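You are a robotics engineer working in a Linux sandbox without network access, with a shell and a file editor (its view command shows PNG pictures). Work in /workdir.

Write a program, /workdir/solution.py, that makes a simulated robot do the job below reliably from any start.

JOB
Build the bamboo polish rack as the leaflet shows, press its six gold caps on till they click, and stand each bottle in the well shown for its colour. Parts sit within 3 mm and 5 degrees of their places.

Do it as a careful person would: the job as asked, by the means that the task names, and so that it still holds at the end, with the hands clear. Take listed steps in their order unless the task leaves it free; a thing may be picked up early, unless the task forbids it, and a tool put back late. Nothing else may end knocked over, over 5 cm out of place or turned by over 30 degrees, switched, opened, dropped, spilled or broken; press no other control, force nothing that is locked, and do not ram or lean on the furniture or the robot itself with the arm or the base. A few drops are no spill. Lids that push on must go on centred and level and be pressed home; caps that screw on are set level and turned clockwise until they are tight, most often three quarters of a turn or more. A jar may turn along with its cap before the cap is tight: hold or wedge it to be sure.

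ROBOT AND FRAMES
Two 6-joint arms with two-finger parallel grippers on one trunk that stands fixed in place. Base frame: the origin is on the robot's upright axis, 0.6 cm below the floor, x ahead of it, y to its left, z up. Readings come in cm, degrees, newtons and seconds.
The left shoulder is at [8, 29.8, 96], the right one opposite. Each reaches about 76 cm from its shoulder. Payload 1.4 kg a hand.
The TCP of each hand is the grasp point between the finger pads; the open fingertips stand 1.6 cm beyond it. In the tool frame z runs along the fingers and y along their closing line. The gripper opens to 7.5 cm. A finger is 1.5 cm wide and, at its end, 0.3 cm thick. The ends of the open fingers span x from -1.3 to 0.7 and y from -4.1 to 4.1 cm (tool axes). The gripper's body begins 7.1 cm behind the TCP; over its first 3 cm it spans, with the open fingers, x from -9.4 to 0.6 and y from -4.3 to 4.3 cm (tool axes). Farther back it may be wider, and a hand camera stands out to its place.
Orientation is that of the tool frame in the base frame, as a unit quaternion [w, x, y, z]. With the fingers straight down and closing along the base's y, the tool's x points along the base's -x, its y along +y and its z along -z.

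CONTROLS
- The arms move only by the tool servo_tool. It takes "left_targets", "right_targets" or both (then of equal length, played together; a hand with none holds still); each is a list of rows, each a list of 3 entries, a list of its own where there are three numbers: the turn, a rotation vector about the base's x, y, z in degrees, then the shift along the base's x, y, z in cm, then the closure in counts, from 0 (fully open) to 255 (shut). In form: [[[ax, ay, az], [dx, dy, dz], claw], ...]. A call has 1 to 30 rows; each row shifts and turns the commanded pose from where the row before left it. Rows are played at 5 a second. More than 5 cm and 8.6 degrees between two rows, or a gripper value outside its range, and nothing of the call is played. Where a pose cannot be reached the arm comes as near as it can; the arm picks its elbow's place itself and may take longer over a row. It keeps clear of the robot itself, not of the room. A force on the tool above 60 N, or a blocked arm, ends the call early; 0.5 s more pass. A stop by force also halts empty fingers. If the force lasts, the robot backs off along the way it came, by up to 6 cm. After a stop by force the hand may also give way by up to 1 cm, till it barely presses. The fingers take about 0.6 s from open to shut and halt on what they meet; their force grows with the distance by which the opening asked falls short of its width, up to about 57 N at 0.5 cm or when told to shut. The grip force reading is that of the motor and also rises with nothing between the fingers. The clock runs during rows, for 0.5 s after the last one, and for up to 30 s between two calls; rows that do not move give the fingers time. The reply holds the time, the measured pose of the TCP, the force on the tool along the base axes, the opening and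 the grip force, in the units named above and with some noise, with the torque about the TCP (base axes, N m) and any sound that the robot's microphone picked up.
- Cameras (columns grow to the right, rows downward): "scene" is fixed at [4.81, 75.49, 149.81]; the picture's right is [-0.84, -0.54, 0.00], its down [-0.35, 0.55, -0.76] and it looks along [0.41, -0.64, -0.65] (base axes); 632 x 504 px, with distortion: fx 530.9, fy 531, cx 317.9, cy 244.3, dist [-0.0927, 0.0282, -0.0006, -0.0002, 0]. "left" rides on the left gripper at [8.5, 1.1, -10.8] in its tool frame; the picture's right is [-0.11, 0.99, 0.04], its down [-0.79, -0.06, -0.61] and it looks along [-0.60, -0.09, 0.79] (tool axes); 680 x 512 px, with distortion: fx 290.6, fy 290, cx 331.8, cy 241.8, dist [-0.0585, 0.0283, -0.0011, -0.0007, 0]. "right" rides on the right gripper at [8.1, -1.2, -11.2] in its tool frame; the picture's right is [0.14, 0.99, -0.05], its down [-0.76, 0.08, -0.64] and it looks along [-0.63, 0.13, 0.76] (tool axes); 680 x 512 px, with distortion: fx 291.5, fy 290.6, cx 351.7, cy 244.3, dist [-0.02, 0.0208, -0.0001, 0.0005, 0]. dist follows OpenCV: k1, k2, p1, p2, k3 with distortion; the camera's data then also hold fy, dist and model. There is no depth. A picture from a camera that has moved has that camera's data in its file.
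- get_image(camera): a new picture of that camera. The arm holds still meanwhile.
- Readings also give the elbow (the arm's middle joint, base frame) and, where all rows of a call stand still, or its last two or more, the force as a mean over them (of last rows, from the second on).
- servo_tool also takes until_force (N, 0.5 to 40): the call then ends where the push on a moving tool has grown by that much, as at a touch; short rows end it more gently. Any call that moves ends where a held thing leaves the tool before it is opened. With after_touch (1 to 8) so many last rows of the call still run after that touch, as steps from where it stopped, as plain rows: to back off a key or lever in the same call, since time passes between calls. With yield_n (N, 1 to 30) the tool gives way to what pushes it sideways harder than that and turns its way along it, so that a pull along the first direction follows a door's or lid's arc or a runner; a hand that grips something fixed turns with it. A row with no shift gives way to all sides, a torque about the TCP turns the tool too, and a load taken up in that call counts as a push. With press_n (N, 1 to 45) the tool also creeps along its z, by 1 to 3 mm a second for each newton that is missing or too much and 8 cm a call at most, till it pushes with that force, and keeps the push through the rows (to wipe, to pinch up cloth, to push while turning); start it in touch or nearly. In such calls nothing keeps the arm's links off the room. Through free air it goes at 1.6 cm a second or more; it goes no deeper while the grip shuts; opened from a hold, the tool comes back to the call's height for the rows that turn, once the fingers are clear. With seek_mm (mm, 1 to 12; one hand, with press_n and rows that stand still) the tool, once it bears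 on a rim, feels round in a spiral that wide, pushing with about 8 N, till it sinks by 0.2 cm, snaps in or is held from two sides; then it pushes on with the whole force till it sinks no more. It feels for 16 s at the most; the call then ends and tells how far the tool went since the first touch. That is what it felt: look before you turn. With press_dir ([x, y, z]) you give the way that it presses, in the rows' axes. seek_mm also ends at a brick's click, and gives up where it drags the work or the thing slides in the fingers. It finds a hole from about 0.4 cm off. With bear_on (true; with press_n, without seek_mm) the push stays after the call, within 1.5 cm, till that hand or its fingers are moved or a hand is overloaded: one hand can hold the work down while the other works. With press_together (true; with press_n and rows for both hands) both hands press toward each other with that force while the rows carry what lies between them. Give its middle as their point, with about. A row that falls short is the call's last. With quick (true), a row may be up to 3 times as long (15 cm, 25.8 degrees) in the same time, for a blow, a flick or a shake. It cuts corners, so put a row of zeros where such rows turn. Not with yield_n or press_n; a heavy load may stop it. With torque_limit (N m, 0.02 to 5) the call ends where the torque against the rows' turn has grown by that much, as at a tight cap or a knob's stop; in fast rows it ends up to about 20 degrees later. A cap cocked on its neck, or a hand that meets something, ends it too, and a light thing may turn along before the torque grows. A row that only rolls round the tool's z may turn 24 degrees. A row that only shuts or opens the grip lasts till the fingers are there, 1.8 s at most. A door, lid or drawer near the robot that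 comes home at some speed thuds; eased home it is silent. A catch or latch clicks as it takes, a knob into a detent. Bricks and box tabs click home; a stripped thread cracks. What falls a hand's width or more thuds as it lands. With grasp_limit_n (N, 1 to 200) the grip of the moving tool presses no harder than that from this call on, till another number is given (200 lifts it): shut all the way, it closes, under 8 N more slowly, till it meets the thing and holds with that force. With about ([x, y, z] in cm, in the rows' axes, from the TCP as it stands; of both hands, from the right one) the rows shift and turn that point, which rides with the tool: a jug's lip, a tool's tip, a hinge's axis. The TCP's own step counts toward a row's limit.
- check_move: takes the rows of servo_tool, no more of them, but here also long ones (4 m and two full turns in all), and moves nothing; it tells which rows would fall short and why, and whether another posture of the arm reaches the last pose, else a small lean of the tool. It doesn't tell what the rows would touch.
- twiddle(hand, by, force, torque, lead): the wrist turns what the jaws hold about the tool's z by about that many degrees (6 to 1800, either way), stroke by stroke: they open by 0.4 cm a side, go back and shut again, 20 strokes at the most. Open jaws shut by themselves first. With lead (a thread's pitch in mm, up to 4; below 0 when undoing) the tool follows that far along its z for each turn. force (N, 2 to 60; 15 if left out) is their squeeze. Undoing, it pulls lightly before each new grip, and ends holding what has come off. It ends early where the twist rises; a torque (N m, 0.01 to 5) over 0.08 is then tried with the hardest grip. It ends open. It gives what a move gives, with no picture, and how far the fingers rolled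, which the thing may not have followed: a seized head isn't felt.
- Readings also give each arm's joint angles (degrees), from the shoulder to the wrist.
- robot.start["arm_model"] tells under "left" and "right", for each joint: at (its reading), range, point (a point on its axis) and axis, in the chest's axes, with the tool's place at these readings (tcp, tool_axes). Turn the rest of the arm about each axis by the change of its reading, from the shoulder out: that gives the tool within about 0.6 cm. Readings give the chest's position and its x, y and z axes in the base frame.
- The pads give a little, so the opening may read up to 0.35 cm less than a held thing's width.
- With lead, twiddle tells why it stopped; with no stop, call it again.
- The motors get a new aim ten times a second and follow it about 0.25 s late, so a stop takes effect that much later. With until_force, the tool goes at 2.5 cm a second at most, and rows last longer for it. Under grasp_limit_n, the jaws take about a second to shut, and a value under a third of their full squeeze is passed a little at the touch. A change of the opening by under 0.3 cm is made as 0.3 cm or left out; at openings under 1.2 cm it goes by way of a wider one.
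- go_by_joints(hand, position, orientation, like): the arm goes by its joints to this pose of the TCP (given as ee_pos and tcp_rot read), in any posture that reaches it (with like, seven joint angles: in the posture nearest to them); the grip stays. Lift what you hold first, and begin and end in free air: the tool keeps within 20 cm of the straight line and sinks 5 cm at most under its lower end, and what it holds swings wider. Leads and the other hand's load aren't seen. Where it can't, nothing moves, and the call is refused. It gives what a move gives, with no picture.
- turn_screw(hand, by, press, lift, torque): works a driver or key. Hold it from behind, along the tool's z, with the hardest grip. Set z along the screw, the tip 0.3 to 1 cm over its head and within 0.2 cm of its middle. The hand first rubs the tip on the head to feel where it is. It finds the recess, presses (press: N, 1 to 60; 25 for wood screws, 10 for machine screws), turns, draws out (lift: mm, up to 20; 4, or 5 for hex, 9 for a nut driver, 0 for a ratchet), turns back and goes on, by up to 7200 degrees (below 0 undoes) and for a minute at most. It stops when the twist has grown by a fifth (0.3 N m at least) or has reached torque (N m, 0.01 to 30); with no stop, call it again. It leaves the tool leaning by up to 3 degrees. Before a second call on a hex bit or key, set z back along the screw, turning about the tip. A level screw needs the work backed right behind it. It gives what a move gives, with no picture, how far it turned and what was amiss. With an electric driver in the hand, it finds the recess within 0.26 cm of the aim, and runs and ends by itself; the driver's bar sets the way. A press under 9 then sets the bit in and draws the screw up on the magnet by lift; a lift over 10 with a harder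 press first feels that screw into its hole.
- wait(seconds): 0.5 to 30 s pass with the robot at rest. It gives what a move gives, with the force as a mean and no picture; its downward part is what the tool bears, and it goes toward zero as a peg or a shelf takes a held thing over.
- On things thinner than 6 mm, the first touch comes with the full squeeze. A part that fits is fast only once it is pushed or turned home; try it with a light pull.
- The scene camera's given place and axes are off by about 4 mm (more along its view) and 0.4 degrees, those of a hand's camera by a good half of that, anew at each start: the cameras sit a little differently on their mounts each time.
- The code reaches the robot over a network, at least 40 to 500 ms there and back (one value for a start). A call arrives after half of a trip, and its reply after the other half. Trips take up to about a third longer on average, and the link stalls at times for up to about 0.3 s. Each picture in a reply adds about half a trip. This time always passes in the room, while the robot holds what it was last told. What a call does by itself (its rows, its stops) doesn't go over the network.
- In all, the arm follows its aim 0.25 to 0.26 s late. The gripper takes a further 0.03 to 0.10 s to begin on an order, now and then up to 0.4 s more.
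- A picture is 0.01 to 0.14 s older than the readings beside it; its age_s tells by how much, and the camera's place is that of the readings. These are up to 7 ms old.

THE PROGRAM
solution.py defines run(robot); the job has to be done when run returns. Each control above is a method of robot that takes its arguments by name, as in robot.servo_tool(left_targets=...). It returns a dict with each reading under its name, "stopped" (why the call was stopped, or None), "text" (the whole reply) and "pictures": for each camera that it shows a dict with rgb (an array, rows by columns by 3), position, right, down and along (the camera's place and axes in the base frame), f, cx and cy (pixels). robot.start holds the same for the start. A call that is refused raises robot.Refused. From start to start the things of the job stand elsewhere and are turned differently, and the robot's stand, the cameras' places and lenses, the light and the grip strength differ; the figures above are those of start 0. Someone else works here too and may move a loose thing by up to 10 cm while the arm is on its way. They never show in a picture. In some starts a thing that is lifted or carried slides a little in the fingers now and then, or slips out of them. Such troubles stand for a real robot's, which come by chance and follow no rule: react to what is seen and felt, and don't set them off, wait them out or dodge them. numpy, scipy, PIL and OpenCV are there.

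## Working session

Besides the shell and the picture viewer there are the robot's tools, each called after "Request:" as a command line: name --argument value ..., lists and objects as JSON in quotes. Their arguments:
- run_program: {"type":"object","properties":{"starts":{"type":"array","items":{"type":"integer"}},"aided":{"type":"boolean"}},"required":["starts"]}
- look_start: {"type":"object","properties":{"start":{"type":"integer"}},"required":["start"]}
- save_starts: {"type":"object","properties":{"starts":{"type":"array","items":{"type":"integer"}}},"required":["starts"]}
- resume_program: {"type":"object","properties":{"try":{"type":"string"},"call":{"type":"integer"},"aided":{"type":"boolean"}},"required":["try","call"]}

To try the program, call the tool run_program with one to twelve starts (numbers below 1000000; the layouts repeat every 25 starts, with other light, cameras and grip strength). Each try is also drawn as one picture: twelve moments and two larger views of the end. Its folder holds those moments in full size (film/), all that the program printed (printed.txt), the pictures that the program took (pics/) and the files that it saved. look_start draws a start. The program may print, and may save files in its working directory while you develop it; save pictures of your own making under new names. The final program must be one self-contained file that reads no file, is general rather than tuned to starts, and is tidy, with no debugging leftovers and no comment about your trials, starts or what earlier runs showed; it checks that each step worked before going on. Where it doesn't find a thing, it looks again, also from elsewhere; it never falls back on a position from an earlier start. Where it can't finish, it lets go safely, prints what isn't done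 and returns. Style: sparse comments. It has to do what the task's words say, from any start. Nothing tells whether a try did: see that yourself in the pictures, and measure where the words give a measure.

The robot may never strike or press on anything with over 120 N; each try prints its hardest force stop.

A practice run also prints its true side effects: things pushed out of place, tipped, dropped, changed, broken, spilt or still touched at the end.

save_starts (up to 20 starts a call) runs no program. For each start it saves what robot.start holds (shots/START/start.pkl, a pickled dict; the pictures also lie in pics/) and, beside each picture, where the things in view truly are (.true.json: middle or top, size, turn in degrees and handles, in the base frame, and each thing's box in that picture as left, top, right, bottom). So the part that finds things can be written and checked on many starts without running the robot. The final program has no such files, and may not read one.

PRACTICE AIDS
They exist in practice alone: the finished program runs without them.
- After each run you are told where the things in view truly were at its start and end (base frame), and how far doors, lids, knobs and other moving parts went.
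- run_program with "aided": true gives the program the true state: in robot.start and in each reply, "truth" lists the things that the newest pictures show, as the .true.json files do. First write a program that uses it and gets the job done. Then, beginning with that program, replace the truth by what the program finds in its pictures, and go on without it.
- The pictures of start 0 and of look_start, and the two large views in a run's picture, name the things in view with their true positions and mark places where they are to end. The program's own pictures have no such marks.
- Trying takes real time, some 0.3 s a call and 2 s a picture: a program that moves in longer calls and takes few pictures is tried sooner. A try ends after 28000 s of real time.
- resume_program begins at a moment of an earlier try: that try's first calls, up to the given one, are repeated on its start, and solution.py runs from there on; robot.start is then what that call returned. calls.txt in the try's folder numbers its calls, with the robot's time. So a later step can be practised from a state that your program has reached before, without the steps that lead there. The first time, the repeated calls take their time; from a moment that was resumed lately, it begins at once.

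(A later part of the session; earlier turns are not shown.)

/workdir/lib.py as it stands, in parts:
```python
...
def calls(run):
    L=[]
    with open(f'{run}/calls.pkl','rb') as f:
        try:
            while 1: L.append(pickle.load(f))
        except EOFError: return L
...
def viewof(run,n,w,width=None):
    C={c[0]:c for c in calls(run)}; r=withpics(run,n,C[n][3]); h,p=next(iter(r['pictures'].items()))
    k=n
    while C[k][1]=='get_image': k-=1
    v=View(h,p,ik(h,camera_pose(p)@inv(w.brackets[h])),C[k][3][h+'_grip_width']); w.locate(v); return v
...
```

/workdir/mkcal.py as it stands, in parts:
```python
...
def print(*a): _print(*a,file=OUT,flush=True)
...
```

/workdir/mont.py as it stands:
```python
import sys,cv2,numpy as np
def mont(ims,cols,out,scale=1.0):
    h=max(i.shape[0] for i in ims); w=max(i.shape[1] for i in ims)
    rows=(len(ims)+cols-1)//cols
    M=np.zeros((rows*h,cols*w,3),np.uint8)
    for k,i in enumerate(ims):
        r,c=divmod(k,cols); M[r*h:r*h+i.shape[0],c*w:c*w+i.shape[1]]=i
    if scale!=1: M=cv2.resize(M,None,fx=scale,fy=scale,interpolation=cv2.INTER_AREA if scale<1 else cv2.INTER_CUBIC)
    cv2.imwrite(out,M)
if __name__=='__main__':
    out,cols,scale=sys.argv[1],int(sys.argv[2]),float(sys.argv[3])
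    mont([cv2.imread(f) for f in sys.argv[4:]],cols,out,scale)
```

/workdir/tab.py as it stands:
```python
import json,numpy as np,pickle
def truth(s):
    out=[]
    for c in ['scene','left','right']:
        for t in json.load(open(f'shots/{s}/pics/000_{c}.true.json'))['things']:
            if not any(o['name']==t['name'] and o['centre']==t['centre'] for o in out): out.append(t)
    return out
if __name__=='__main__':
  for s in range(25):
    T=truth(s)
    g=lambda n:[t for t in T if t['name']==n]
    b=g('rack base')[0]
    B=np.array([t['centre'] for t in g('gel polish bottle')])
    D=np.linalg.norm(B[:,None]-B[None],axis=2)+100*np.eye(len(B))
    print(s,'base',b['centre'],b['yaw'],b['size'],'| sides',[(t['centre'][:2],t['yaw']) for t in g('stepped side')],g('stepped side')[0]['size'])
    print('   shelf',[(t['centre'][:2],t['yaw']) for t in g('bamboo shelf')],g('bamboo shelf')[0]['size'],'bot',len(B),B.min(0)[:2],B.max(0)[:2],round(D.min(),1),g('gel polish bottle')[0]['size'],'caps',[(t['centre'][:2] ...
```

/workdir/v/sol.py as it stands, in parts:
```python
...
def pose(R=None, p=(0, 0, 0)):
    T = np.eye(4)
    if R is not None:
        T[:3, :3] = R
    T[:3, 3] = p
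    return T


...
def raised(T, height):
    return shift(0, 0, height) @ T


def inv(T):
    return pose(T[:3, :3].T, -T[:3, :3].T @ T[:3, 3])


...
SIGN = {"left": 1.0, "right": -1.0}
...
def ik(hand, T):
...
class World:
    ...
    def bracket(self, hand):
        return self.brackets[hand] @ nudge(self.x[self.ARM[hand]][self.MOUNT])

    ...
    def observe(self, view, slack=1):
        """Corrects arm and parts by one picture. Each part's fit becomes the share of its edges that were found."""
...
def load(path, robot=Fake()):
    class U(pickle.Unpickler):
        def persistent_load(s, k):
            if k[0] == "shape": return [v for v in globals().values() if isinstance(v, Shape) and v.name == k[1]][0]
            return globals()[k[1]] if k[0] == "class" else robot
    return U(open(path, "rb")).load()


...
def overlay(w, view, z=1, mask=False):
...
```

```bash
cd /workdir && cat parts/i_fit.py parts/j_job.py parts/z_dev.py x_job.py build.py log.sh ov.py
```

```text
# ---------------------------------------------------------------- fitting parts by feel

class Fitting:
    """Guides the held part about its seat: a turn about the pivot, an offset and a force, all in the seat's axes."""

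    def __init__(self, arm, seat, T, pivot, turn, offset):
        self.arm, self.seat, self.seated, self.pivot = arm, seat, inv(seat) @ T, np.array(pivot, float)
        self.state = {"turn": turn, "offset": offset, "force": (0, 0, 0), "at": pivot}
        self.path, self.pushes = [], []

    def target(self, turn, offset):
        return self.seat @ shift(*offset) @ about(rot(turn), self.pivot) @ self.seated @ inv(self.arm.held.local)

    def tool(self):
        return self.target(self.state["turn"], self.state["offset"])

    def then(self, rows, **changes):
        before = np.array(list(self.state.values()), float)
        self.state.update(changes)
        for turn, offset, force, at in np.linspace(before, np.array(list(self.state.values())), rows + 1)[1:]:
            self.path.append(self.arm.joints(self.target(turn, offset)))
            point = apply(self.arm.held.local @ inv(self.seated), at)
            self.pushes.append(self.arm.push_for(self.path[-1], self.seat[:3, :3] @ force, point))
        return self

    def go(self):
        """Plays the stages so far and gives the part's pose against the seat."""
        path, pushes, self.path, self.pushes = self.path, self.pushes, [], []
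        self.arm.play(path, pushes)
        off = inv(self.seat) @ self.arm.tool() @ self.arm.held.local @ inv(self.seated)
        note("  at", rotvec(off[:3, :3]), apply(off, self.pivot) - self.pivot, "F", self.arm.reply[self.arm.hand + "_force"], "asked", *self.state.values())  # dev
        return off


def side_entry(s):
    return np.array([0, 7.5 * s, 0]), (-6, 7, 0), (-0.25, -0.55, (BASE_TOP - SLOT_FLOOR) * s)


def fit_side(fitting, s):
    """The back corner finds the slot's wall, sinks, finds the slot's end, and the rest follows it in."""
    depth = (BASE_TOP - SLOT_FLOOR) * s
    fitting.then(3, offset=(-0.25, -0.55, depth)).then(2, force=(0, 0, -1.5))
    fitting.then(4, offset=(0.05, -0.55, depth - 0.3), force=(1.5, 0, -1.5))
    off = fitting.then(5, turn=(-6, 0, 0), offset=(0, -0.5, 0.2), force=(0, 0, -0.5)).go()
    if apply(off, fitting.pivot)[2] > depth - 0.35:
        return False
    fitting.then(4, offset=(0, -0.05, 0.15), force=(0, 1.2, 0))
    fitting.then(8, turn=(0, 0, 0), offset=(0, 0, 0), force=(0, 1.0, -1.5), at=(0, 2, 0))
    off = fitting.then(3, force=(0, 0, -6), at=(0, 0, 0)).then(3, force=(0, 0, -1)).go()
    return apply(off, [fitting.pivot, -fitting.pivot])[:, 2].max() < 0.4


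def shelf_entry(s):
    return np.zeros(3), (11, 0, 0), (0, -0.25, PEG_HEIGHT * s)


def fit_shelf(fitting, s):
    """Laid askew on the two pegs, the shelf is drawn back till their tips catch in its holes."""
    tip, holes = PEG_HEIGHT * s, [(-SLOT_X * s, 0, 0), (SLOT_X * s, 0, 0)]
    fitting.then(3, offset=(0, -0.25, tip)).then(2, force=(0, 0, -1.5))
    fitting.then(5, offset=(0, 0.1, tip - 0.2), force=(0, 1.6, -1.5))
    off = fitting.then(6, turn=(0, 0, 0), offset=(0, 0, tip - 0.8), force=(0, 0.3, -1.5)).go()
    if apply(off, holes)[:, 2].max() > tip - 0.35:
        return False
    off = fitting.then(5, offset=(0, 0, 0), force=(0, 0, -1)).then(3, force=(0, 0, -6)).then(3, force=(0, 0, -1)).go()
    return apply(off, holes)[:, 2].max() < 0.4


def cap_entry(s):
    return np.zeros(3), (16, 0, 0), (0, -0.15, (PEG_HEIGHT - SHELF_TOP) * s)


def fit_cap(fitting, s):
    tip = (PEG_HEIGHT - SHELF_TOP) * s
    fitting.then(3, offset=(0, -0.15, tip)).then(2, force=(0, 0, -1.5))
    fitting.then(4, offset=(0, 0.1, tip - 0.2), force=(0, 1.5, -1.5))
    fitting.then(6, turn=(0, 0, 0), offset=(0, 0, tip - 0.6), force=(0, 0.3, -1.5)).go()
    off = fitting.then(3, offset=(0, 0, 0.2), force=(0, 0, -6)).then(3, force=(0, 0, -1)).go()
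    return off[2, 3] < tip - 0.25


def bottle_entry(s):
    return np.zeros(3), (0, 0, 0), (0, 0, (SHELF_TOP - WELL_FLOOR) * s)


def fit_bottle(fitting, s):
    rim = (SHELF_TOP - WELL_FLOOR) * s
    off = fitting.then(3, offset=(0, 0, rim)).then(4, offset=(0, 0, 0)).then(2, force=(0, 0, -1.5)).go()
    return off[2, 3] < rim - 0.4


FITS = {SIDE: (side_entry, fit_side), SHELF: (shelf_entry, fit_shelf), CAP: (cap_entry, fit_cap), BOTTLE: (bottle_entry, fit_bottle)}


def entry_motion(shape, seat, s):
    pivot, turn, offset = FITS[shape][0](s)
    return seat @ shift(*offset) @ about(rot(turn), pivot) @ inv(seat)


# ---------------------------------------------------------------- the job

def between_pads(shape, local, point):
    """A part's pose in the tool once the closing fingers have centred and aligned it."""
    across = local[1, :3]
    across = unit(across * (1, 1, 0)) if not shape.period else np.round(across * (np.abs(across) == np.abs(across).max()) / np.abs(across).max())
    grip = apply(local, point)
    return shift(0, -grip[1], 0) @ about(rot(np.cross(local[:3, :3] @ across, (0, 1, 0)) / RAD), grip) @ local


class Job:
    def __init__(self, robot):
        self.bench = Bench(robot)
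        self.world, self.planner = self.bench.world, Planner(self.bench)
        self.built = {}

    def peg(self, end, row, height):
        """A point on a peg's axis, at a height above its step."""
        return apply(self.world.place_of(self.built[SIDE, end]), np.array([0, ROW_Y[row], STEP_TOP[row] + height]) * self.world.scale)

    def seat(self, place):
        """The pose that a part has to take, going by the parts that are already there."""
        shape, *index = place
        base, s = self.bench.base.local, self.world.scale
        if shape is SIDE:
            return base @ shift(index[0] * SLOT_X * s, 0, SLOT_FLOOR * s)
        if shape is SHELF:
            a, b = (self.peg(end, index[0], PEG_HEIGHT) for end in (-1, 1))
            return pose(rz(np.arctan2(*(b - a)[1::-1]) / RAD), (a + b) / 2 - UP * PEG_HEIGHT * s)
        if shape is CAP:
            return pose(base[:3, :3], self.peg(index[1], index[0], PEG_HEIGHT) - UP * (PEG_HEIGHT - SHELF_TOP) * s)
        return self.world.place_of(self.built[SHELF, index[0]]) @ shift(WELL_X[index[1]] * s, 0, WELL_FLOOR * s)

    def look(self, arm):
        return arm.look()

    def pick(self, thing, stop):
        arm, hold, world = self.bench.use(stop.arm.hand), stop.hold, self.world
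        world.reframe(thing, inv(world.place_of(thing)) @ stop.T)
        arm.claw, arm.width = arm.counts(hold.opening), max(arm.width, hold.opening)
        arm.travel(arm.joints(raised(stop.T @ hold.tool, stop.height)))
        self.look(arm)
        if thing.fit is not None and thing.fit < 0.3:
            raise Trouble(f"the {thing.shape.name} isn't where it was")
        arm.slide(world.place_of(thing) @ hold.tool)
        arm.trim(0.12)
        arm.grip(0)
        note("  grip", arm.width, hold.width, arm.reply[arm.hand + "_grasp_force"])  # dev
        if abs(arm.width - hold.width) > 0.4:
            raise Trouble(f"the {thing.shape.name} wasn't gripped")
        world.hand_over(thing, arm.hand, arm.hand, arm.q)
        world.constrain(thing, between_pads(thing.shape, thing.local, hold.point), (0, 1, 0, 1, 0, 1),
                        (0.4, 1.0, 0.4, 0.05, 0.04, 0.05), PAD * UP)
        arm.held = thing
        arm.slide(raised(arm.tool(), 3.5))
        self.look(arm)

    def release(self, arm, carrier, hold, height):
        thing = arm.held
        self.world.hand_over(thing, carrier, arm.hand, arm.q)
        self.world.loosen(thing, np.array([1, 1, 0.5, 0.06, 0.06, 0.08]))
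        arm.held = None
        arm.grip(hold.opening)
        arm.slide(raised(arm.tool(), height), learn=0.3)

    def put_down(self, thing, stop):
        arm = stop.arm
        fitting = Fitting(arm, shift(*stop.T[:3, 3]), stop.T, np.zeros(3), (0, 0, 0), (0, 0, 3))
        arm.travel(arm.joints(fitting.tool()))
        self.look(arm)
        fitting.then(3, offset=(0, 0, 0.5)).then(3, offset=(0, 0, 0)).then(1, force=(0, 0, -1)).go()
        self.release(arm, None, stop.hold, stop.height)
        self.look(arm)

    def insert(self, thing, place, stop):
        arm, s = stop.arm, self.world.scale
        entry, fit = FITS[thing.shape]
        pivot, turn, offset = entry(s)
        way = pose(rz(round(yaw_of(inv(self.seat(place)) @ stop.T) / 15) * 15))

        def poised(height):
            seat = self.seat(place)
            return Fitting(arm, seat, seat @ way, pivot, turn, offset + UP * height)

        arm.travel(arm.joints(poised(3.5).tool()))
        for _ in range(3):
            self.look(arm)
            arm.slide(poised(0.9).tool())
            self.look(arm)
            fitting = poised(0.6)
            arm.slide(fitting.tool())
            arm.trim(0.1)
            keep("fit", self, place, stop, fitting)  # dev
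            fitted = fit(fitting, s)
            self.world.loosen(self.bench.base, on_table(0.15, 0.6))
            if fitted:
                break
            arm.slide(raised(arm.tool(), 1.5), learn=0)
            arm.slide(poised(2).tool())
        else:
            raise Trouble(f"the {thing.shape.name} wouldn't go in")
        self.world.reframe(thing, inv(way))
        self.release(arm, self.bench.base, stop.hold, stop.height)
        self.look(arm)
        note("  seated", twist_of(inv(self.seat(place)) @ self.world.place_of(thing)), thing.fit)  # dev
        self.built[place] = thing

    def install(self, thing, place):
        while place not in self.built:
            pick, put, final = self.planner.carry(thing, self.seat(place))
            note("CARRY", thing.shape.name, place[1:], pick.arm.hand, "tilt", round(180 - lean_of(pick.hold.tool)), pick.hold.point, pick.cost, put.cost, final)  # dev
            self.pick(thing, pick)
            if final:
                self.insert(thing, place, put)
            else:
                self.put_down(thing, put)

    def loose(self, shape):
        return [thing for thing in self.world.all(shape) if thing not in self.built.values()]

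    def places(self):
        yield from ((SIDE, end) for end in (1, -1))
        yield from ((SHELF, row) for row in range(3))
        yield from ((CAP, row, end) for row in (2, 1, 0) for end in (-1, 1))
        yield from ((BOTTLE, row, column) for row in (2, 1, 0) for column in (2, 1, 0))

    def build(self):
        for place in self.places():
            if place in self.built:
                continue
            keep("step", self)  # dev
            if DEV.get("stop") == len(self.built): return  # dev
            if place[0] is BOTTLE:
                thing = self.bottles[3 * (2 - place[1]) + place[2]]
            else:
                thing = min(self.loose(place[0]), key=lambda thing: thing.local[0, 3])
            self.install(thing, place)


# ---------------------------------------------------------------- development only
import os, pickle, time, copy, sys, traceback
np.set_printoptions(precision=2, suppress=True, linewidth=200)
DEV = {"out": None, "n": 0, "t0": time.time(), "draw": True}


def note(*a):
    print(f"[{DEV['n']}]", *[round(float(x), 2) if isinstance(x, (float, np.floating)) else x for x in a], file=DEV["out"], flush=True)


class Recorder:
    def __init__(s, robot, n=0):
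        s.robot, s.start, s.Refused = robot, robot.start, robot.Refused
        DEV["out"] = open("out.txt", "w"); DEV["n"] = n; s.log = open("calls.pkl", "wb"); s.put("start", {}, robot.start)
    def put(s, name, kw, r):
        pickle.dump((DEV["n"], name, kw, dict(r, pictures={c: {k: v for k, v in p.items() if k != "rgb"} for c, p in r["pictures"].items()})), s.log); s.log.flush()
    def __getattr__(s, name):
        def call(**kw):
            DEV["n"] += 1
            r = getattr(s.robot, name)(**kw); s.put(name, kw, r)
            if name != "get_image":
                extra = [l for l in r["text"].split("\n") if l.strip() and not l.startswith(("left_", "right_", "chest", "clock", "left joints", "right joints"))]
                if extra: note("TEXT", extra)
            return r
        return call


class Pick(pickle.Pickler):
    def persistent_id(s, o):
        if isinstance(o, Shape): return ("shape", o.name)
        if isinstance(o, type) and globals().get(o.__name__) is o: return ("class", o.__name__)
        if type(o).__name__ in ("Recorder", "Replay", "Fake"): return ("robot", 0)
    def reducer_override(s, o):
        if isinstance(o, View): return object.__new__, (View,), dict(o.__dict__, cache={})
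        return NotImplemented


class Fake: pass


def load(path, robot=Fake()):
    class U(pickle.Unpickler):
        def persistent_load(s, k):
            if k[0] == "shape": return [v for v in globals().values() if isinstance(v, Shape) and v.name == k[1]][0]
            return globals()[k[1]] if k[0] == "class" else robot
    return U(open(path, "rb")).load()


def keep(tag, *state):
    if DEV["out"]:
        os.makedirs("state", exist_ok=True)
        with open(f"state/{DEV['n']:03d}_{tag}.pkl", "wb") as f: Pick(f).dump(state)


def overlay(w, view, z=1, mask=False):
    im = view.rgb[..., ::-1].copy()
    if mask: im[cv2.morphologyEx(view.clear.astype(np.uint8), cv2.MORPH_GRADIENT, np.ones((2, 2))) > 0] = (255, 100, 0)
    im = cv2.resize(im, None, fx=z, fy=z, interpolation=cv2.INTER_CUBIC); tool = view.pose @ inv(w.bracket(view.hand))
    th = [t for t in w.things if not t.lost and (t.carrier == view.hand or t.carrier not in SIGN)]
    pl = [(t.shape, w.place_of(t, tool)) for t in th]
    for t, (s, T) in zip(th, pl):
        p, uv, n = w.visible_outline(view, s, T, pl)
        if not len(uv): continue
        d, f = view.find_edges(uv, n, np.full(len(uv), 2.))
        for u, g in zip(uv, f & (abs(d) < 1.2)): cv2.circle(im, tuple((((u + .5) * z - .5) * 16).round().astype(int)), 10, (0, 255, 0) if g else (0, 0, 255), -1, cv2.LINE_AA, 4)
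    return im


def saw(w, view):
    bad = [f"{t.shape.name}{w.things.index(t)}:{t.fit:.2f}" for t in w.things if t.fit is not None and (t.fit < 0.4 or t.carrier in SIGN)]
    if bad: note("  fit", *bad)
    if DEV["out"] and DEV["draw"]:
        os.makedirs("ov", exist_ok=True); cv2.imwrite(f"ov/{DEV['n']:03d}.jpg", overlay(w, view), [1, 88])
STATE = None; STOP = None
def run(robot):
    DEV['stop'] = STOP
    try:
        if STATE:
            robot = Recorder(robot, int(os.path.basename(STATE).split('_')[0])); job = load('/workdir/runs/' + STATE, robot)[0]
        else:
            robot = Recorder(robot); job = Job(robot); job.bottles = job.bench.survey()
        job.build()
    except Exception: note(traceback.format_exc()); print('FAIL')
    keep('end', job)
    note('time', time.time() - DEV['t0'], time.process_time())
import glob,sys
def source(dev=True):
    s=''.join(open(f).read() for f in sorted(glob.glob('/workdir/parts/[a-y]_*.py')))
    if dev: return s+open('/workdir/parts/z_dev.py').read()
    return ''.join(l for l in s.splitlines(True) if not l.rstrip().endswith('# dev'))
if __name__=='__main__':
    a=sys.argv[1:]
    s=source('final' not in a)
    for x in a:
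        if x.endswith('.py'): s+=open(x).read()
        elif '=' in x: s+=x+'\n'
    open('/workdir/solution.py','w').write(s); compile(s,'solution.py','exec'); print(len(s.splitlines()),'lines')
#!/bin/bash
d=$(ls -d /workdir/runs/${1:-[0-9]}* | tail -1); echo $d; grep -v " found " $d/out.txt | cut -c1-${W:-170} | tail -${2:-100}
import sys,cv2,glob
from mont import mont
run=glob.glob('runs/'+sys.argv[1]+'*')[0]
N=sys.argv[2:]
mont([cv2.imread(f'{run}/ov/{int(n):03d}.jpg') for n in N],2 if len(N)<5 else 3,'v/m.png')
```

```bash
cd /workdir && cat lib.py t27.py x_cal.py t20.py ed.py; ls runs runs/019*
```

```text
import build,pickle,time,glob,json,os,sys
open('/workdir/v/sol.py','w').write(build.source()); sys.path.insert(0,'/workdir/v')
import sol
from sol import *
from mont import mont
from tab import truth
np.set_printoptions(precision=2,suppress=True,linewidth=170)
def calls(run):
    L=[]
    with open(f'{run}/calls.pkl','rb') as f:
        try:
            while 1: L.append(pickle.load(f))
        except EOFError: return L
_P={}
def picfile(run,n,c=None):
    if n==0: return f'{run}/pics/000_{c}.png'
    if run not in _P:
        N=[c[0] for c in calls(run) if c[1]=='get_image']
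        _P[run]=dict(zip(N,sorted(glob.glob(f'{run}/pics/*.png'),key=lambda f:int(os.path.basename(f).split('_')[0]))[-len(N):]))
    return _P[run][n]
def withpics(run,n,r):
    return dict(r,pictures={c:dict(p,rgb=cv2.imread(picfile(run,n,c))[...,::-1].copy()) for c,p in r['pictures'].items()})
class Replay:
    class Refused(Exception): pass
    def __init__(s,run,n=0):
        s.run=run; s.L={c[0]:c for c in calls(run)}; DEV['n']=n; s.start=withpics(run,n,s.L[n][3]) if n==0 else s.L[n][3]
    def __getattr__(s,name):
        def call(**kw):
            DEV['n']+=1; n,nm,k,r=s.L[DEV['n']]; assert nm==name,(n,nm,name)
            return withpics(s.run,n,r)
        return call
def topmap(b,z=5):
    w=b.world; r=np.clip(b.room,-1,6); im=cv2.resize(np.where(r>0,120+r*15,30).astype(np.uint8),None,fx=z,fy=z,interpolation=0); im=np.dstack([im]*3)
    P=lambda p:((p[:,[1,0]]-(TABLE_AREA[2],TABLE_AREA[0])+.5)*z).astype(np.int32)
    for sh,T in w.furniture: cv2.polylines(im,[cv2.convexHull(P(apply(T,sh.hulls[0])))],True,(0,0,255))
    for t in w.standing():
        c={'base':(60,150,220),'side':(20,70,140),'shelf':(80,190,240),'cap':(0,255,255),'bottle':(200,0,200)}[t.shape.name]
        for h in t.shape.hulls: cv2.fillConvexPoly(im,cv2.convexHull(P(apply(w.place_of(t),h*w.scale))),c)
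    return im[::-1,::-1].copy()
def swatch(tones):
    t=np.array(tones); c=np.exp(np.c_[-t[:,1],0*t[:,0],t[:,0]]); c=c/c.max(1,keepdims=True)*np.exp(t[:,2:])*130
    return cv2.resize(np.clip(c,0,255).astype(np.uint8).reshape(3,3,3),None,fx=25,fy=25,interpolation=0)
def tracks(run,first=None):
    """per servo call: n, hand, commanded joints per row, reached joints before and after"""
    C=(calls(first[0])[:first[1]+1] if first else [])+calls(run)[1 if first else 0:]; cmd={h:read_pose(C[0][3],h) for h in SIGN}; last=C[0][3]; out=[]
    for n,name,kw,r in C[1:]:
        if name!='servo_tool': continue
        for h in SIGN:
            if h+'_targets' in kw:
                Q=[ik(h,cmd[h])]
                for a,d,c in kw[h+'_targets']: cmd[h]=pose(rot(a)@cmd[h][:3,:3],cmd[h][:3,3]+d); Q.append(ik(h,cmd[h]))
                if all(q is not None for q in Q): out.append((n,h,np.array(Q),ik(h,read_pose(last,h)),ik(h,read_pose(r,h))))
        last=r
    return out
def viewof(run,n,w,width=None):
    C={c[0]:c for c in calls(run)}; r=withpics(run,n,C[n][3]); h,p=next(iter(r['pictures'].items()))
    k=n
    while C[k][1]=='get_image': k-=1
    v=View(h,p,ik(h,camera_pose(p)@inv(w.brackets[h])),C[k][3][h+'_grip_width']); w.locate(v); return v
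def crop(im,c,z,r=(340,256)):
    im=cv2.copyMakeBorder(im,r[1],r[1],r[0],r[0],0); x,y=np.clip((np.array(c)*z).astype(int),0,(680*z,512*z)); return im[y:y+2*r[1],x:x+2*r[0]]
from lib import *
run='runs/019_start10'; C={c[0]:c for c in calls(run)}
for n in [n for n in C if C[n][1]=='get_image']:
    j=load('runs/017_start10/state/064_step.pkl')[0]; w=j.world
    v=viewof(run,n,w); T0=v.pose.copy(); k=w.observe(v,12); print(n,round(k,2),v.q.round(0),v.play,(v.pose-T0)[:3,3],C[n-1][3].get('right_force'))
def run(robot):
    robot = Recorder(robot, 64); job = load('/workdir/runs/017_start10/state/064_step.pkl', robot)[0]; arm = job.bench.use('right')
    for tilt, z, radii in ((6, 88, (40, 44, 47, 49, 51, 52.5, 51, 49, 47, 44, 40)), (8, 99, (40, 44, 46, 40)), (25, 85, (50, 55, 58, 60, 55))):
        for r in radii:
            q = ik('right', pose(tool_rot(38, tilt, -40), mount_of('right') + rz(38) @ (r, 0, z - 96)))
            if within_limits(q):
                arm.glide([q], 0.7); arm.snap(); note(r, arm.q)
from lib import *
def fake(s):
    b,o=load(glob.glob('runs/013_start5/state/*survey.pkl')[0]); w=b.world; T=truth(s)
    g=lambda n:[t for t in T if t['name']==n]
    t=g('rack base')[0]; w.x[1]=sc=t['size'][0]/23.6; w.x[0]=t['foot_top_z'][0]-.15
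    old=b.base.local.copy()
    b.base.local=pose(rz(t['yaw']),(*t['centre'][:2],0))
    for sh,n in ((SIDE,'stepped side'),(SHELF,'bamboo shelf'),(BOTTLE,'gel polish bottle'),(CAP,'locking cap')):
        for k,th in enumerate(w.all(sh)):
            if k<len(g(n)): t=g(n)[k]; th.local=pose(rz(t['yaw']),(*t['centre'][:2],th.local[2,3]))
            else: th.lost=True
    w.furniture=[(WALL,shift(0,min(-43,min(t.local[1,3] for t in w.all(SHELF))-18),0)),(LEAFLET,shift(*(b.base.local-old)[:3,3])@w.furniture[1][1])]
    x=np.arange(*TABLE_AREA[:2])[:,None]+0*np.arange(*TABLE_AREA[2:]); b.room=np.minimum(x-(b.base.local[0,3]-23),b.base.local[0,3]+8-x)
    return b
def show(st):
    h=st.hold; R=h.tool[:3,:3]
    return f"{st.arm.hand[0]} w{h.width:.0f} t{np.arccos(-R[2,2])/RAD:.0f} p{h.point[:2].round(0)} c{st.cost:.1f}"
if __name__=='__main__':
  for s in range(25):
    b=fake(s); w=b.world; p=Planner(b); sc=w.scale; print(s,b.base.local[:2,3],round(yaw_of(b.base.local)),end=' '); t0=time.time()
    jobs=[(th,shift(x*sc,0,SLOT_FLOOR*sc)) for th,x in zip(sorted(w.all(SIDE),key=lambda t:t.local[0,3]),(SLOT_X,-SLOT_X))]
    jobs+=[(th,shift(0,y*sc,(SLOT_FLOOR+z)*sc)) for th,y,z in zip(sorted(w.all(SHELF),key=lambda t:t.local[0,3]),ROW_Y,STEP_TOP)]
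    for th,L in jobs:
        try:
            for k in range(3):
                a,c,fin=p.carry(th,b.base.local@L)
                if fin: print(show(c),end=' | '); break
                th.local=c.T; print('R',show(a),'>',end=' ')
        except Trouble as e: print('XX',str(e)[:16],end=' | ')
        th.carrier,th.local=b.base,L
    print(round(time.time()-t0))
import glob
def sub(a,b,n=1):
    F=[f for f in glob.glob('/workdir/parts/*.py') if a in open(f).read()]
    c=sum(open(f).read().count(a) for f in F)
    assert c==n or (n is None and c), (c,a[:80])
    for f in F:
        s=open(f).read(); open(f,'w').write(s.replace(a,b))
def between(a,b,new):
    F=[f for f in glob.glob('/workdir/parts/*.py') if a in open(f).read()]; assert len(F)==1,(F,a)
    s=open(F[0]).read(); assert s.count(a)==1,a; i=s.index(a); j=s.index(b,i+len(a)) if b else len(s)
    open(F[0],'w').write(s[:i]+new+s[j:])
runs:
002_start1
004_start0
005_start1
005_start10
005_start4
007_start1
008_start1
009_start1
010_start0
010_start5
011_start0
011_start5
012_start1
012_start18
012_start5
013_start0
013_start1
013_start18
013_start5
014_start5
015_start10
016_start10
017_start10
018_start10
019_start10

runs/019_start10:
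calls.pkl
calls.txt
film
film.png
out.txt
pics
printed.txt
solution.py
```

View /workdir/start0/pics/000_scene.png

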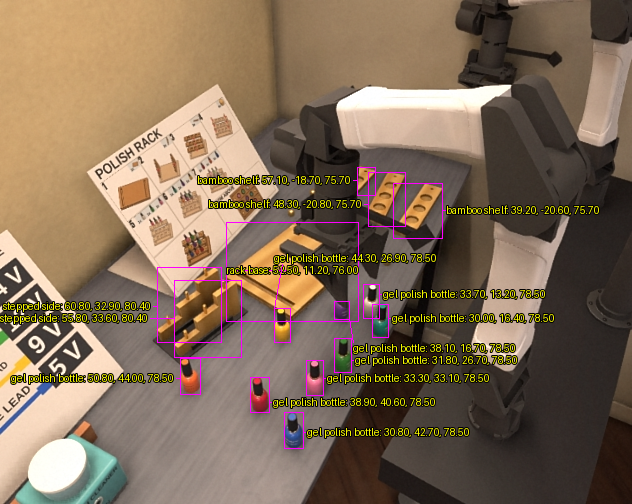

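```bash
cd /workdir && python3 t27.py; cat t25.py; python3 -c "
from lib import *
j=load('runs/017_start10/state/064_step.pkl')[0]; w=j.world
for h in SIGN:
    print(h, w.x[w.ARM[h]]); print(np.sqrt(np.diag(w.P))[w.ARM[h]])
print(w.x[:2])
"
```

```text
67 1.0 [ 42.  34.  83.  57.   1. -36.] [-0.14 -0.02 -0.12  0.18  0.06 -0.06] [ 0.05 -0.08  0.09] [-0.3, -1.0, 1.0]
69 0.97 [ 42.  42.  68.  63.   0. -37.] [ 0.06  0.01 -0.1  -0.    0.02 -0.11] [0.03 0.05 0.03] [-0.9, -1.8, -0.1]
71 0.98 [ 41.  51.  53.  70.   1. -37.] [ 0.29 -0.22  0.57  0.31 -0.12  0.19] [-0.33  0.03  0.02] [-4.7, -3.4, -0.6]
73 0.92 [ 41.  60.  38.  77.   1. -37.] [ 0.47  0.13  0.6   0.87 -0.5   0.29] [-0.51  0.12 -0.16] [-5.3, -4.6, -1.3]
75 0.91 [ 41.  60.  37.  77.   1. -37.] [ 0.43  0.17  0.61  0.94 -0.54  0.28] [-0.51  0.09 -0.18] [-0.8, -1.2, -0.6]
77 0.96 [ 41.  52.  52.  70.   0. -36.] [ 0.26 -0.16  0.66  0.33 -0.17  0.2 ] [-0.34  0.   -0.04] [1.3, 1.9, 0.6]
79 0.98 [ 42.  43.  68.  63.   0. -36.] [-0.02  0.03 -0.    0.02 -0.05 -0.1 ] [ 0.02 -0.01 -0.02] [3.0, 1.9, 0.9]
81 1.0 [ 42.  33.  84.  57.   0. -36.] [-0.02  0.03 -0.09  0.2  -0.03 -0.1 ] [ 0.02 -0.02  0.04] [4.3, 2.8, 0.1]
83 0.96 [ 42.  30.  63.  79.   0. -36.] [ 0.05  0.17 -0.24 -0.01  0.11  0.1 ] [ 0.04  0.08 -0.01] [-0.9, -2.0, -1.1]
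85 0.94 [ 42.  30.  63.  79.   0. -36.] [-0.04  0.18 -0.25 -0.03  0.04  0.01] [ 0.08  0.04 -0.02] [-1.8, -0.6, -0.6]
87 0.92 [ 42.  40.  82.  33.   2. -37.] [-0.03  0.03 -0.26  0.28 -0.09 -0.26] [0.08 0.   0.1 ] [-1.2, 0.7, -0.2]
89 0.83 [ 41.  53.  60.  42.   2. -37.] [ 0.03 -0.21  0.52  0.1  -0.33 -0.03] [-0.17 -0.08 -0.06] [-2.1, -1.7, -0.2]
91 0.77 [ 41.  64.  39.  52.   1. -38.] [ 0.4   0.    0.66  1.29 -0.09  0.51] [-0.7  -0.05 -0.15] [-9.0, -9.4, -1.3]
93 0.85 [ 41.  53.  59.  43.   1. -37.] [-0.09 -0.15  0.56  0.12 -0.45 -0.04] [-0.14 -0.16 -0.13] [3.7, 4.3, -1.3]
94 0.86 [ 41.  53.  59.  43.   1. -37.] [-0.09 -0.16  0.56  0.11 -0.47 -0.04] [-0.14 -0.17 -0.12] None
from lib import *
from scipy.optimize import least_squares
run='runs/017_start10'; hand='right'
f=sorted(glob.glob(run+'/state/*step.pkl'))
N=[c[0] for c in calls(run) if c[1]=='get_image' and hand in c[3]['pictures']]
D0=World.ARM_DOUBT.copy(); World.ARM_DOUBT[22:]=1.0; O=[]
for n in N:
    w=load(f[0] if n<70 else f[-1])[0].world; v=viewof(run,n,w); T0=v.pose.copy(); w.observe(v)
    fit=np.array([t.fit for t in w.things if t.fit is not None and t.shape.period])
    print(n,v.q.round(0),twist_of(inv(T0)@v.pose),fit.mean().round(2)); O.append((v.q,v.pose))
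x0=w.x[w.ARM[hand]].copy(); x0[22:]=0; m=np.zeros(22); m[6:10]=.35,.3,3.5,5
def res(p):
    w.x[w.ARM[hand]]=np.r_[p,np.zeros(6)]
    return np.r_[np.concatenate([twist_of(inv(w.tool(hand,q)@w.bracket(hand))@T)/(.15,.15,.15,.08,.08,.08) for q,T in O]),(p-m)/D0[:22]]
r=least_squares(res,x0[:22],loss='soft_l1'); print(r.x); print(res(r.x)[:-22].reshape(-1,6)*(.15,.15,.15,.08,.08,.08))
left [-0.44  0.32  0.11 -3.57 -2.46  0.17  0.38  0.29  4.03  7.87  0.06 -0.6  -0.   -1.48 -0.46  0.34  0.29 -0.13  0.   -0.17  0.13 -0.27  0.03  0.01  0.02  0.02  0.03  0.03]
[0.13 0.16 0.25 0.21 0.06 0.25 0.09 0.29 1.21 2.33 0.06 0.09 0.01 0.1  0.1  0.45 0.06 0.14 0.2  0.06 0.08 0.08 0.05 0.03 0.03 0.06 0.07 0.06]
right [ 0.05  0.21 -0.95  6.65  1.18  0.18  0.55  0.19  4.46  6.06 -0.27 -0.97  0.    2.03  0.16 -1.13  0.03  0.13  0.05  0.1   0.2   0.38 -0.05 -0.01 -0.02 -0.06  0.05 -0.02]
[0.13 0.25 0.25 0.2  0.07 0.25 0.13 0.29 1.06 2.5  0.07 0.1  0.01 0.1  0.1  0.45 0.06 0.17 0.18 0.06 0.08 0.07 0.06 0.03 0.04 0.06 0.08 0.08]
[74.08  0.95]
```

```bash
cd /workdir && cat > t28.py <<'E'
from lib import *
run='runs/019_start10'; C={c[0]:c for c in calls(run)}
for n in [n for n in C if C[n][1]=='get_image']:
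    j=load('runs/017_start10/state/064_step.pkl')[0]; w=j.world
    v=viewof(run,n,w); T0=v.pose.copy(); B=w.bracket('right'); H=w.x[0]; k=w.observe(v,12)
    f=lambda T: ik('right',raised(T@inv(B),H))
    a,b=f(T0),f(v.pose)
    print(n,v.q.round(1),C[n-1][3].get('right_joint angles'),'\n   model',None if a is None else a-v.q,'seen',None if b is None else b-v.q)
E
python3 t28.py
```

```text
67 [ 42.   33.6  83.1  57.4   0.5 -36. ] [42.0, 33.7, 0.0, 83.0, 57.4, 90.5, -36.0] 
   model [-1.42  4.52 -5.29  6.77  2.02 -1.28] seen [-1.55  4.51 -5.43  6.96  2.08 -1.34]
69 [ 41.6  42.4  68.5  63.    0.5 -36.7] [41.6, 42.4, 0.0, 68.5, 62.9, 90.5, -36.7] 
   model [-1.29  5.11 -6.77  7.72  2.01 -1.16] seen [-1.23  5.13 -6.88  7.73  2.04 -1.27]
71 [ 41.3  51.1  53.1  69.7   0.7 -37.1] [41.3, 51.1, 0.0, 53.2, 69.7, 90.6, -37.1] 
   model [-1.2   6.54 -9.86  9.44  2.01 -1.07] seen [-0.93  6.08 -8.83  9.49  1.91 -0.88]
73 [ 41.1  59.6  37.8  76.6   0.5 -37. ] [41.1, 59.7, 0.0, 37.7, 76.7, 90.5, -37.0] 
   model None seen None
75 [ 41.2  60.3  36.6  77.3   0.5 -36.8] [41.1, 60.3, 0.0, 36.7, 77.2, 90.5, -36.8] 
   model None seen None
77 [ 41.4  52.3  51.8  70.3   0.2 -36.3] [41.4, 52.3, 0.0, 52.0, 70.2, 90.2, -36.3] 
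   model [ -1.2    6.79 -10.39   9.73   2.03  -1.06] seen [-0.95  6.34 -9.19  9.77  1.88 -0.86]
79 [ 41.7  42.7  68.4  62.8   0.2 -36.1] [41.7, 42.7, 0.0, 68.5, 62.8, 90.1, -36.1] 
   model [-1.29  5.13 -6.82  7.77  2.02 -1.16] seen [-1.32  5.17 -6.83  7.8   1.98 -1.26]
81 [ 41.9  33.3  84.   56.6   0.2 -36. ] [42.0, 33.3, 0.0, 84.1, 56.6, 90.1, -36.0] 
   model [-1.42  4.51 -5.26  6.76  2.02 -1.29] seen [-1.44  4.55 -5.37  6.97  2.   -1.39]
83 [ 41.9  30.1  63.2  78.8   0.4 -36.2] [41.8, 30.1, 0.0, 63.2, 78.8, 90.4, -36.2] 
   model [-1.22  4.3  -4.73  6.44  1.98 -1.12] seen [-1.18  4.51 -5.06  6.48  2.08 -1.01]
85 [ 41.9  30.1  62.8  78.8   0.4 -36.2] [41.9, 30.1, 0.0, 62.9, 78.7, 90.4, -36.2] 
   model [-1.22  4.3  -4.73  6.45  1.97 -1.12] seen [-1.26  4.53 -5.08  6.47  2.   -1.11]
87 [ 41.5  39.8  82.3  32.8   1.6 -36.8] [41.5, 39.9, 0.0, 82.3, 32.8, 91.6, -36.9] 
   model [-1.34  4.77 -6.03  7.5   1.52 -1.4 ] seen [-1.36  4.83 -6.34  7.81  1.43 -1.66]
89 [ 41.2  52.5  60.   42.3   1.6 -37.3] [41.1, 52.7, 0.0, 59.9, 42.3, 91.5, -37.3] 
   model [-1.2   6.12 -9.12  9.32  1.56 -1.27] seen [-1.17  5.77 -8.33  9.27  1.23 -1.29]
91 [ 40.9  63.7  38.6  52.4   1.3 -37.7] [40.9, 63.8, 0.0, 38.7, 52.4, 91.3, -37.7] 
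   model None seen None
93 [ 41.3  53.1  59.2  42.8   1.2 -36.6] [41.1, 53.1, 0.0, 59.2, 42.8, 91.2, -36.6] 
   model [-1.2   6.21 -9.32  9.44  1.57 -1.27] seen [-1.29  5.93 -8.5   9.42  1.12 -1.31]
94 [ 41.3  53.1  59.2  42.8   1.3 -36.6] None 
   model [-1.2   6.22 -9.32  9.44  1.57 -1.27] seen [-1.29  5.91 -8.49  9.41  1.11 -1.31]
```

```bash
cd /workdir && cat > t28.py <<'E'
from lib import *
run='runs/019_start10'; C={c[0]:c for c in calls(run)}; I=[]
for n in (69,71,73,91):
    j=load('runs/017_start10/state/064_step.pkl')[0]; w=j.world
    v=viewof(run,n,w); I.append(overlay(w,v))
mont(I,2,'v/m.png')
C={c[0]:c for c in calls('runs/018_start10')}
r=C[120][3]
print([t for t in r['truth'] if 'shelf' in t['name']])
print(r['text'])
print(calls('runs/017_start10')[0][3]['arm_model']['right'])
E
python3 t28.py
```

```text
Traceback (most recent call last):
  File "/workdir/t28.py", line 9, in <module>
    print([t for t in r['truth'] if 'shelf' in t['name']])
                      ~^^^^^^^^^
KeyError: 'truth'
```

View /workdir/v/m.png

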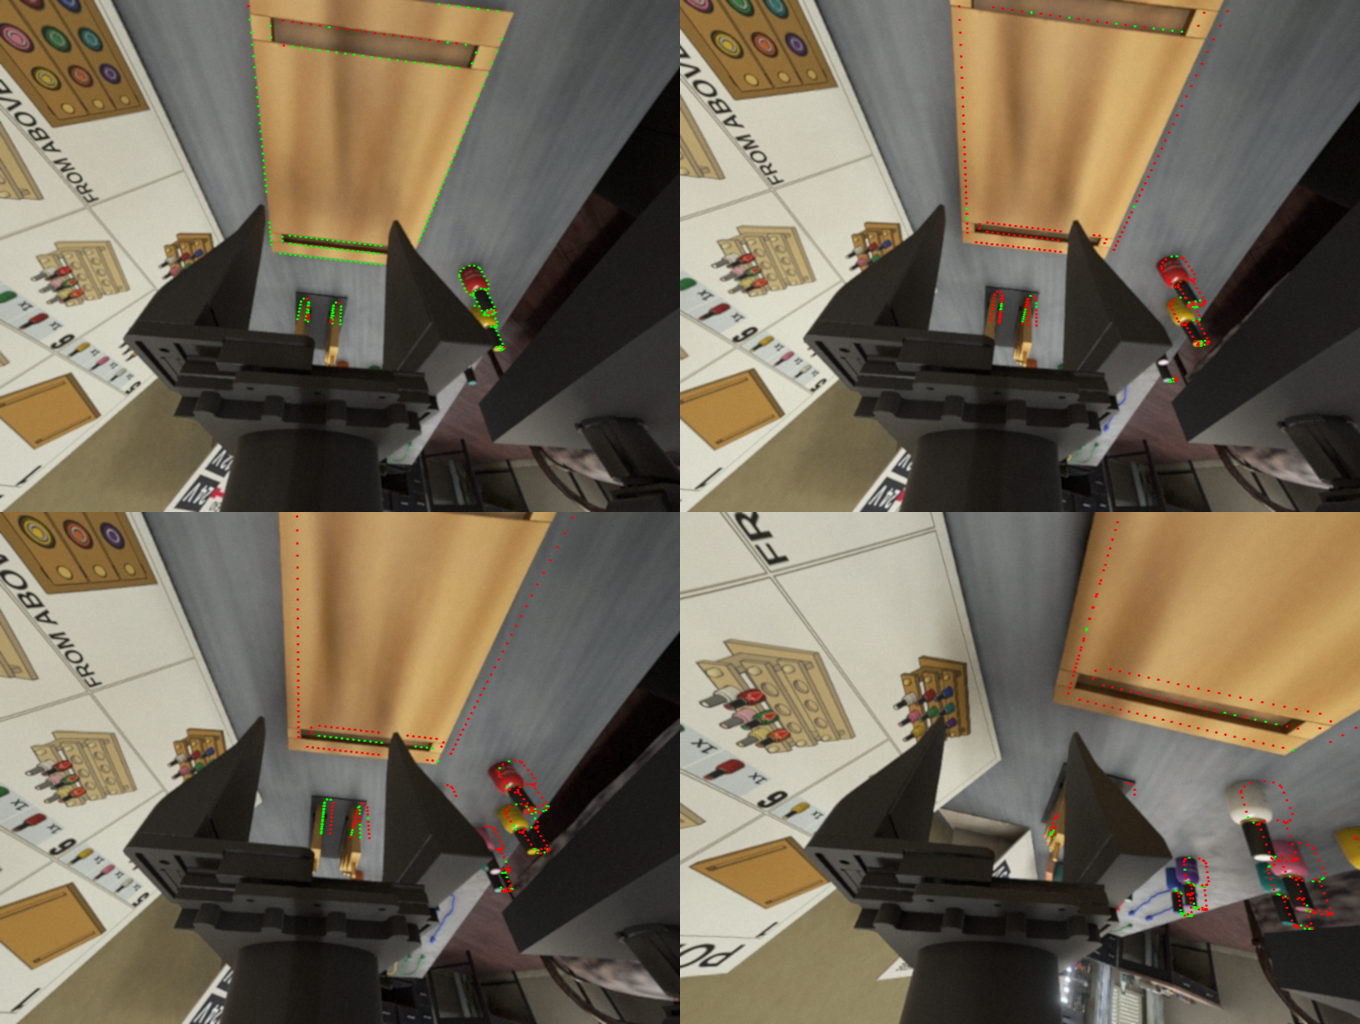

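```bash
cd /workdir && python3 -c "
from lib import *
for run in ('runs/017_start10','runs/016_start10','runs/015_start10'):
    C=calls(run); r=C[-1][3]
    print(run,len(C),'truth' in r)
    if 'truth' in r:
        for t in r['truth']:
            if t['name'] in('bamboo shelf','stepped side'): print(t)
        break
print(calls('runs/017_start10')[0][3]['arm_model']['right'])
"; ./log.sh 018 200 | head -70; ls runs/018_start10/state runs/017_start10/state
```

```text
runs/017_start10 107 True
{'name': 'stepped side', 'centre': [38.6, -12.3, 79.6], 'size': [1.1, 14.2, 9.4], 'yaw': -100.0, 'tilt': 0, 'foot_top_z': [74.9, 84.3]}
{'name': 'stepped side', 'centre': [41.8, 5.2, 79.6], 'size': [1.1, 14.2, 9.4], 'yaw': -100.0, 'tilt': 0, 'foot_top_z': [74.9, 84.3]}
{'name': 'bamboo shelf', 'centre': [24.2, -31.9, 74.8], 'size': [20.5, 4.5, 1.1], 'yaw': -90.0, 'tilt': 0, 'foot_top_z': [74.2, 75.3]}
{'name': 'bamboo shelf', 'centre': [31.3, -31.5, 74.8], 'size': [20.5, 4.5, 1.1], 'yaw': -86.0, 'tilt': 0, 'foot_top_z': [74.2, 75.3]}
{'name': 'bamboo shelf', 'centre': [39.1, -32.5, 74.8], 'size': [20.5, 4.5, 1.1], 'yaw': -78.0, 'tilt': 0, 'foot_top_z': [74.2, 75.3]}
{'at': [30.02, 13.75, 0.0, 87.4, 78.3, 90.2, 30.04], 'range': [[-148.0, 173.0], [-88.0, 118.0], [0.0, 0.0], [2.0, 175.0], [-88.0, 88.0], [2.0, 178.0], [-118.0, 118.0]], 'point': [[6.0, -30.0, -4.09], [7.73, -29.0, 0.0], [7.73, -29.0, 0.0], [13.16, -25.86, 25.64], [34.98, -13.25, 26.79], [38.46, -11.24, 19.43], [35.08, -13.21, 15.86]], 'axis': [[0.0, 0.0, 1.0], [-0.5003, 0.8659, 0.0], [0.0, 0.0, 0.0], [-0.5003, 0.8659, 0.0], [-0.5003, 0.8659, 0.0], [-0.8658, -0.5003, -0.0096], [0.01, 0.0018, -0.9999]], 'slides': [False, False, False, False, False, False, False], 'tcp': [30.81, -13.19, 2.72], 'tool_axes': [[-1.0, 0.0004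, -0.01], [0.0004, 1.0, 0.0018], [0.01, 0.0018, -0.9999]]}
/workdir/runs/018_start10
[103] CARRY shelf (0,) right tilt 0 [0.   0.   0.85] 1.48 0.07 True
[106]   retrack True ['shelf', 'shelf', 'shelf'] 0.25 0.96
[107]   trim [-0.12  0.07  0.09]
[108]   trim [0.07 0.02 0.06]
[109]   grip 4.35 4.45 55.9
[111]   fit shelf3:0.98
[114]   fit shelf3:0.96
[116]   fit shelf3:0.95
[117]   trim [ 0.1  -0.02 -0.  ]
[118]   at [-0.46 -0.2  -0.28] [ 0.06 -0.01  0.77] F [-2.0, -2.7, -0.1] asked (0, 0, 0) (0, 0, np.float64(1.0456960383832186)) (0, 0.3, -1.5) [0. 0. 0.]
[119]   at [-0.15  0.15 -0.2 ] [-0.01 -0.04 -0.07] F [1.1, 1.1, 0.8] asked (0, 0, 0) (0, 0, 0) (0, 0, -1) [0. 0. 0.]
[122]   seated [-0.29  0.31 -0.22 -0.03 -0.04 -0.01] 0.92
[122] CARRY shelf (1,) right tilt 0 [0.   0.   0.85] 0.34 0.09 True
[125]   trim [-0.08  0.07  0.01]
[126]   grip 4.35 4.45 56.4
[128]   fit shelf2:0.98
[131]   fit shelf2:0.93
[133]   fit shelf2:0.81
[134]   trim [ 0.01  0.02 -0.04]
[135]   at [ 0.12 -0.23 -0.21] [0.1  0.04 0.64] F [-2.4, -2.4, -1.0] asked (0, 0, 0) (0, 0, np.float64(1.045634114371005)) (0, 0.3, -1.5) [0. 0. 0.]
[136]   at [ 0.26 -0.06 -0.05] [ 0.15 -0.01 -0.04] F [-3.6, -2.6, 0.7] asked (0, 0, 0) (0, 0, 0) (0, 0, -1) [0. 0. 0.]
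[139]   seated [ 0.34  0.46  0.07  0.02 -0.04 -0.08] 0.89
[139] CARRY shelf (2,) right tilt 0 [0.   0.   0.85] 0.21 0.1 True
[142]   trim [0.09 0.09 0.06]
[143]   trim [0.07 0.04 0.08]
[144]   grip 4.35 4.45 56.4
[146]   fit shelf1:0.98
[148]   fit shelf1:0.91
[150]   fit shelf1:0.88
[151]   trim [ 0.08 -0.07  0.18]
[152]   trim [ 0.08 -0.01  0.06]
[153]   at [2.32 0.23 0.45] [-0.08  0.89  1.69] F [-6.9, -4.6, 1.2] asked (0, 0, 0) (0, 0, np.float64(1.0456136858707452)) (0, 0.3, -1.5) [0. 0. 0.]
[156]   fit shelf1:0.88
[158]   fit shelf1:0.88
[159]   trim [-0.09 -0.1  -0.11]
[160]   trim [0.03 0.01 0.17]
[161]   trim [ 0.03 -0.02  0.09]
[162]   at [ 1.81 -0.26  0.71] [0.   0.69 1.63] F [-6.0, -5.7, 1.9] asked (0, 0, 0) (0, 0, np.float64(1.0456136858707452)) (0, 0.3, -1.5) [0. 0. 0.]
[165]   fit shelf1:0.89
[167]   fit shelf1:0.89
[168]   trim [ 0.02 -0.03 -0.12]
[169]   at [ 0.29  0.31 -0.07] [0.02 0.51 0.71] F [-3.9, -2.8, -0.9] asked (0, 0, 0) (0, 0, np.float64(1.0456136858707452)) (0, 0.3, -1.5) [0. 0. 0.]
[170]   at [0.57 0.22 0.03] [-0.06  0.33 -0.03] F [6.1, 4.2, 0.5] asked (0, 0, 0) (0, 0, 0) (0, 0, -1) [0. 0. 0.]
[173]   retrack True ['shelf', 'shelf', 'bottle', 'bottle', 'bottle'] 0.41 0.93
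[173]   seated [ 0.43  0.   -0.22  0.2  -0.08 -0.1 ] 0.88
[173] CARRY cap (2, -1) right tilt 24 [0.   0.   0.99] 0.04 0.16 True
[176]   trim [-0.18  0.   -0.04]
[177]   trim [-0.16  0.05 -0.06]
[178]   trim [-0.11  0.1  -0.05]
[180]   grip 1.4 1.52 55.7
[187]   trim [0.11 0.07 0.08]
[188]   trim [-0.02  0.01  0.06]
[189]   at [ 0.19  0.13 -0.08] [-0.04  0.12  0.09] F [3.2, 2.1, -0.1] asked (0, 0, 0) (0, 0, np.float64(0.11045150182135155)) (0, 0.3, -1.5) [0. 0. 0.]
[190]   at [-0.3   0.05  0.08] [-0.03  0.05  0.14] F [-2.9, -3.0, -3.1] asked (0, 0, 0) (0, 0, 0.2) (0, 0, -1) [0. 0. 0.]
[193]   seated [-0.35  0.12  0.15 -0.02  0.02  0.13] 0.94
[193] time 274.34 6.12
runs/017_start10/state:
039_sweep.pkl
064_step.pkl
078_fit.pkl
083_step.pkl
098_fit.pkl
103_step.pkl
106_end.pkl

runs/018_start10/state:
103_step.pkl
117_fit.pkl
122_step.pkl
134_fit.pkl
139_step.pkl
152_fit.pkl
161_fit.pkl
168_fit.pkl
173_step.pkl
188_fit.pkl
193_end.pkl
193_step.pkl
```

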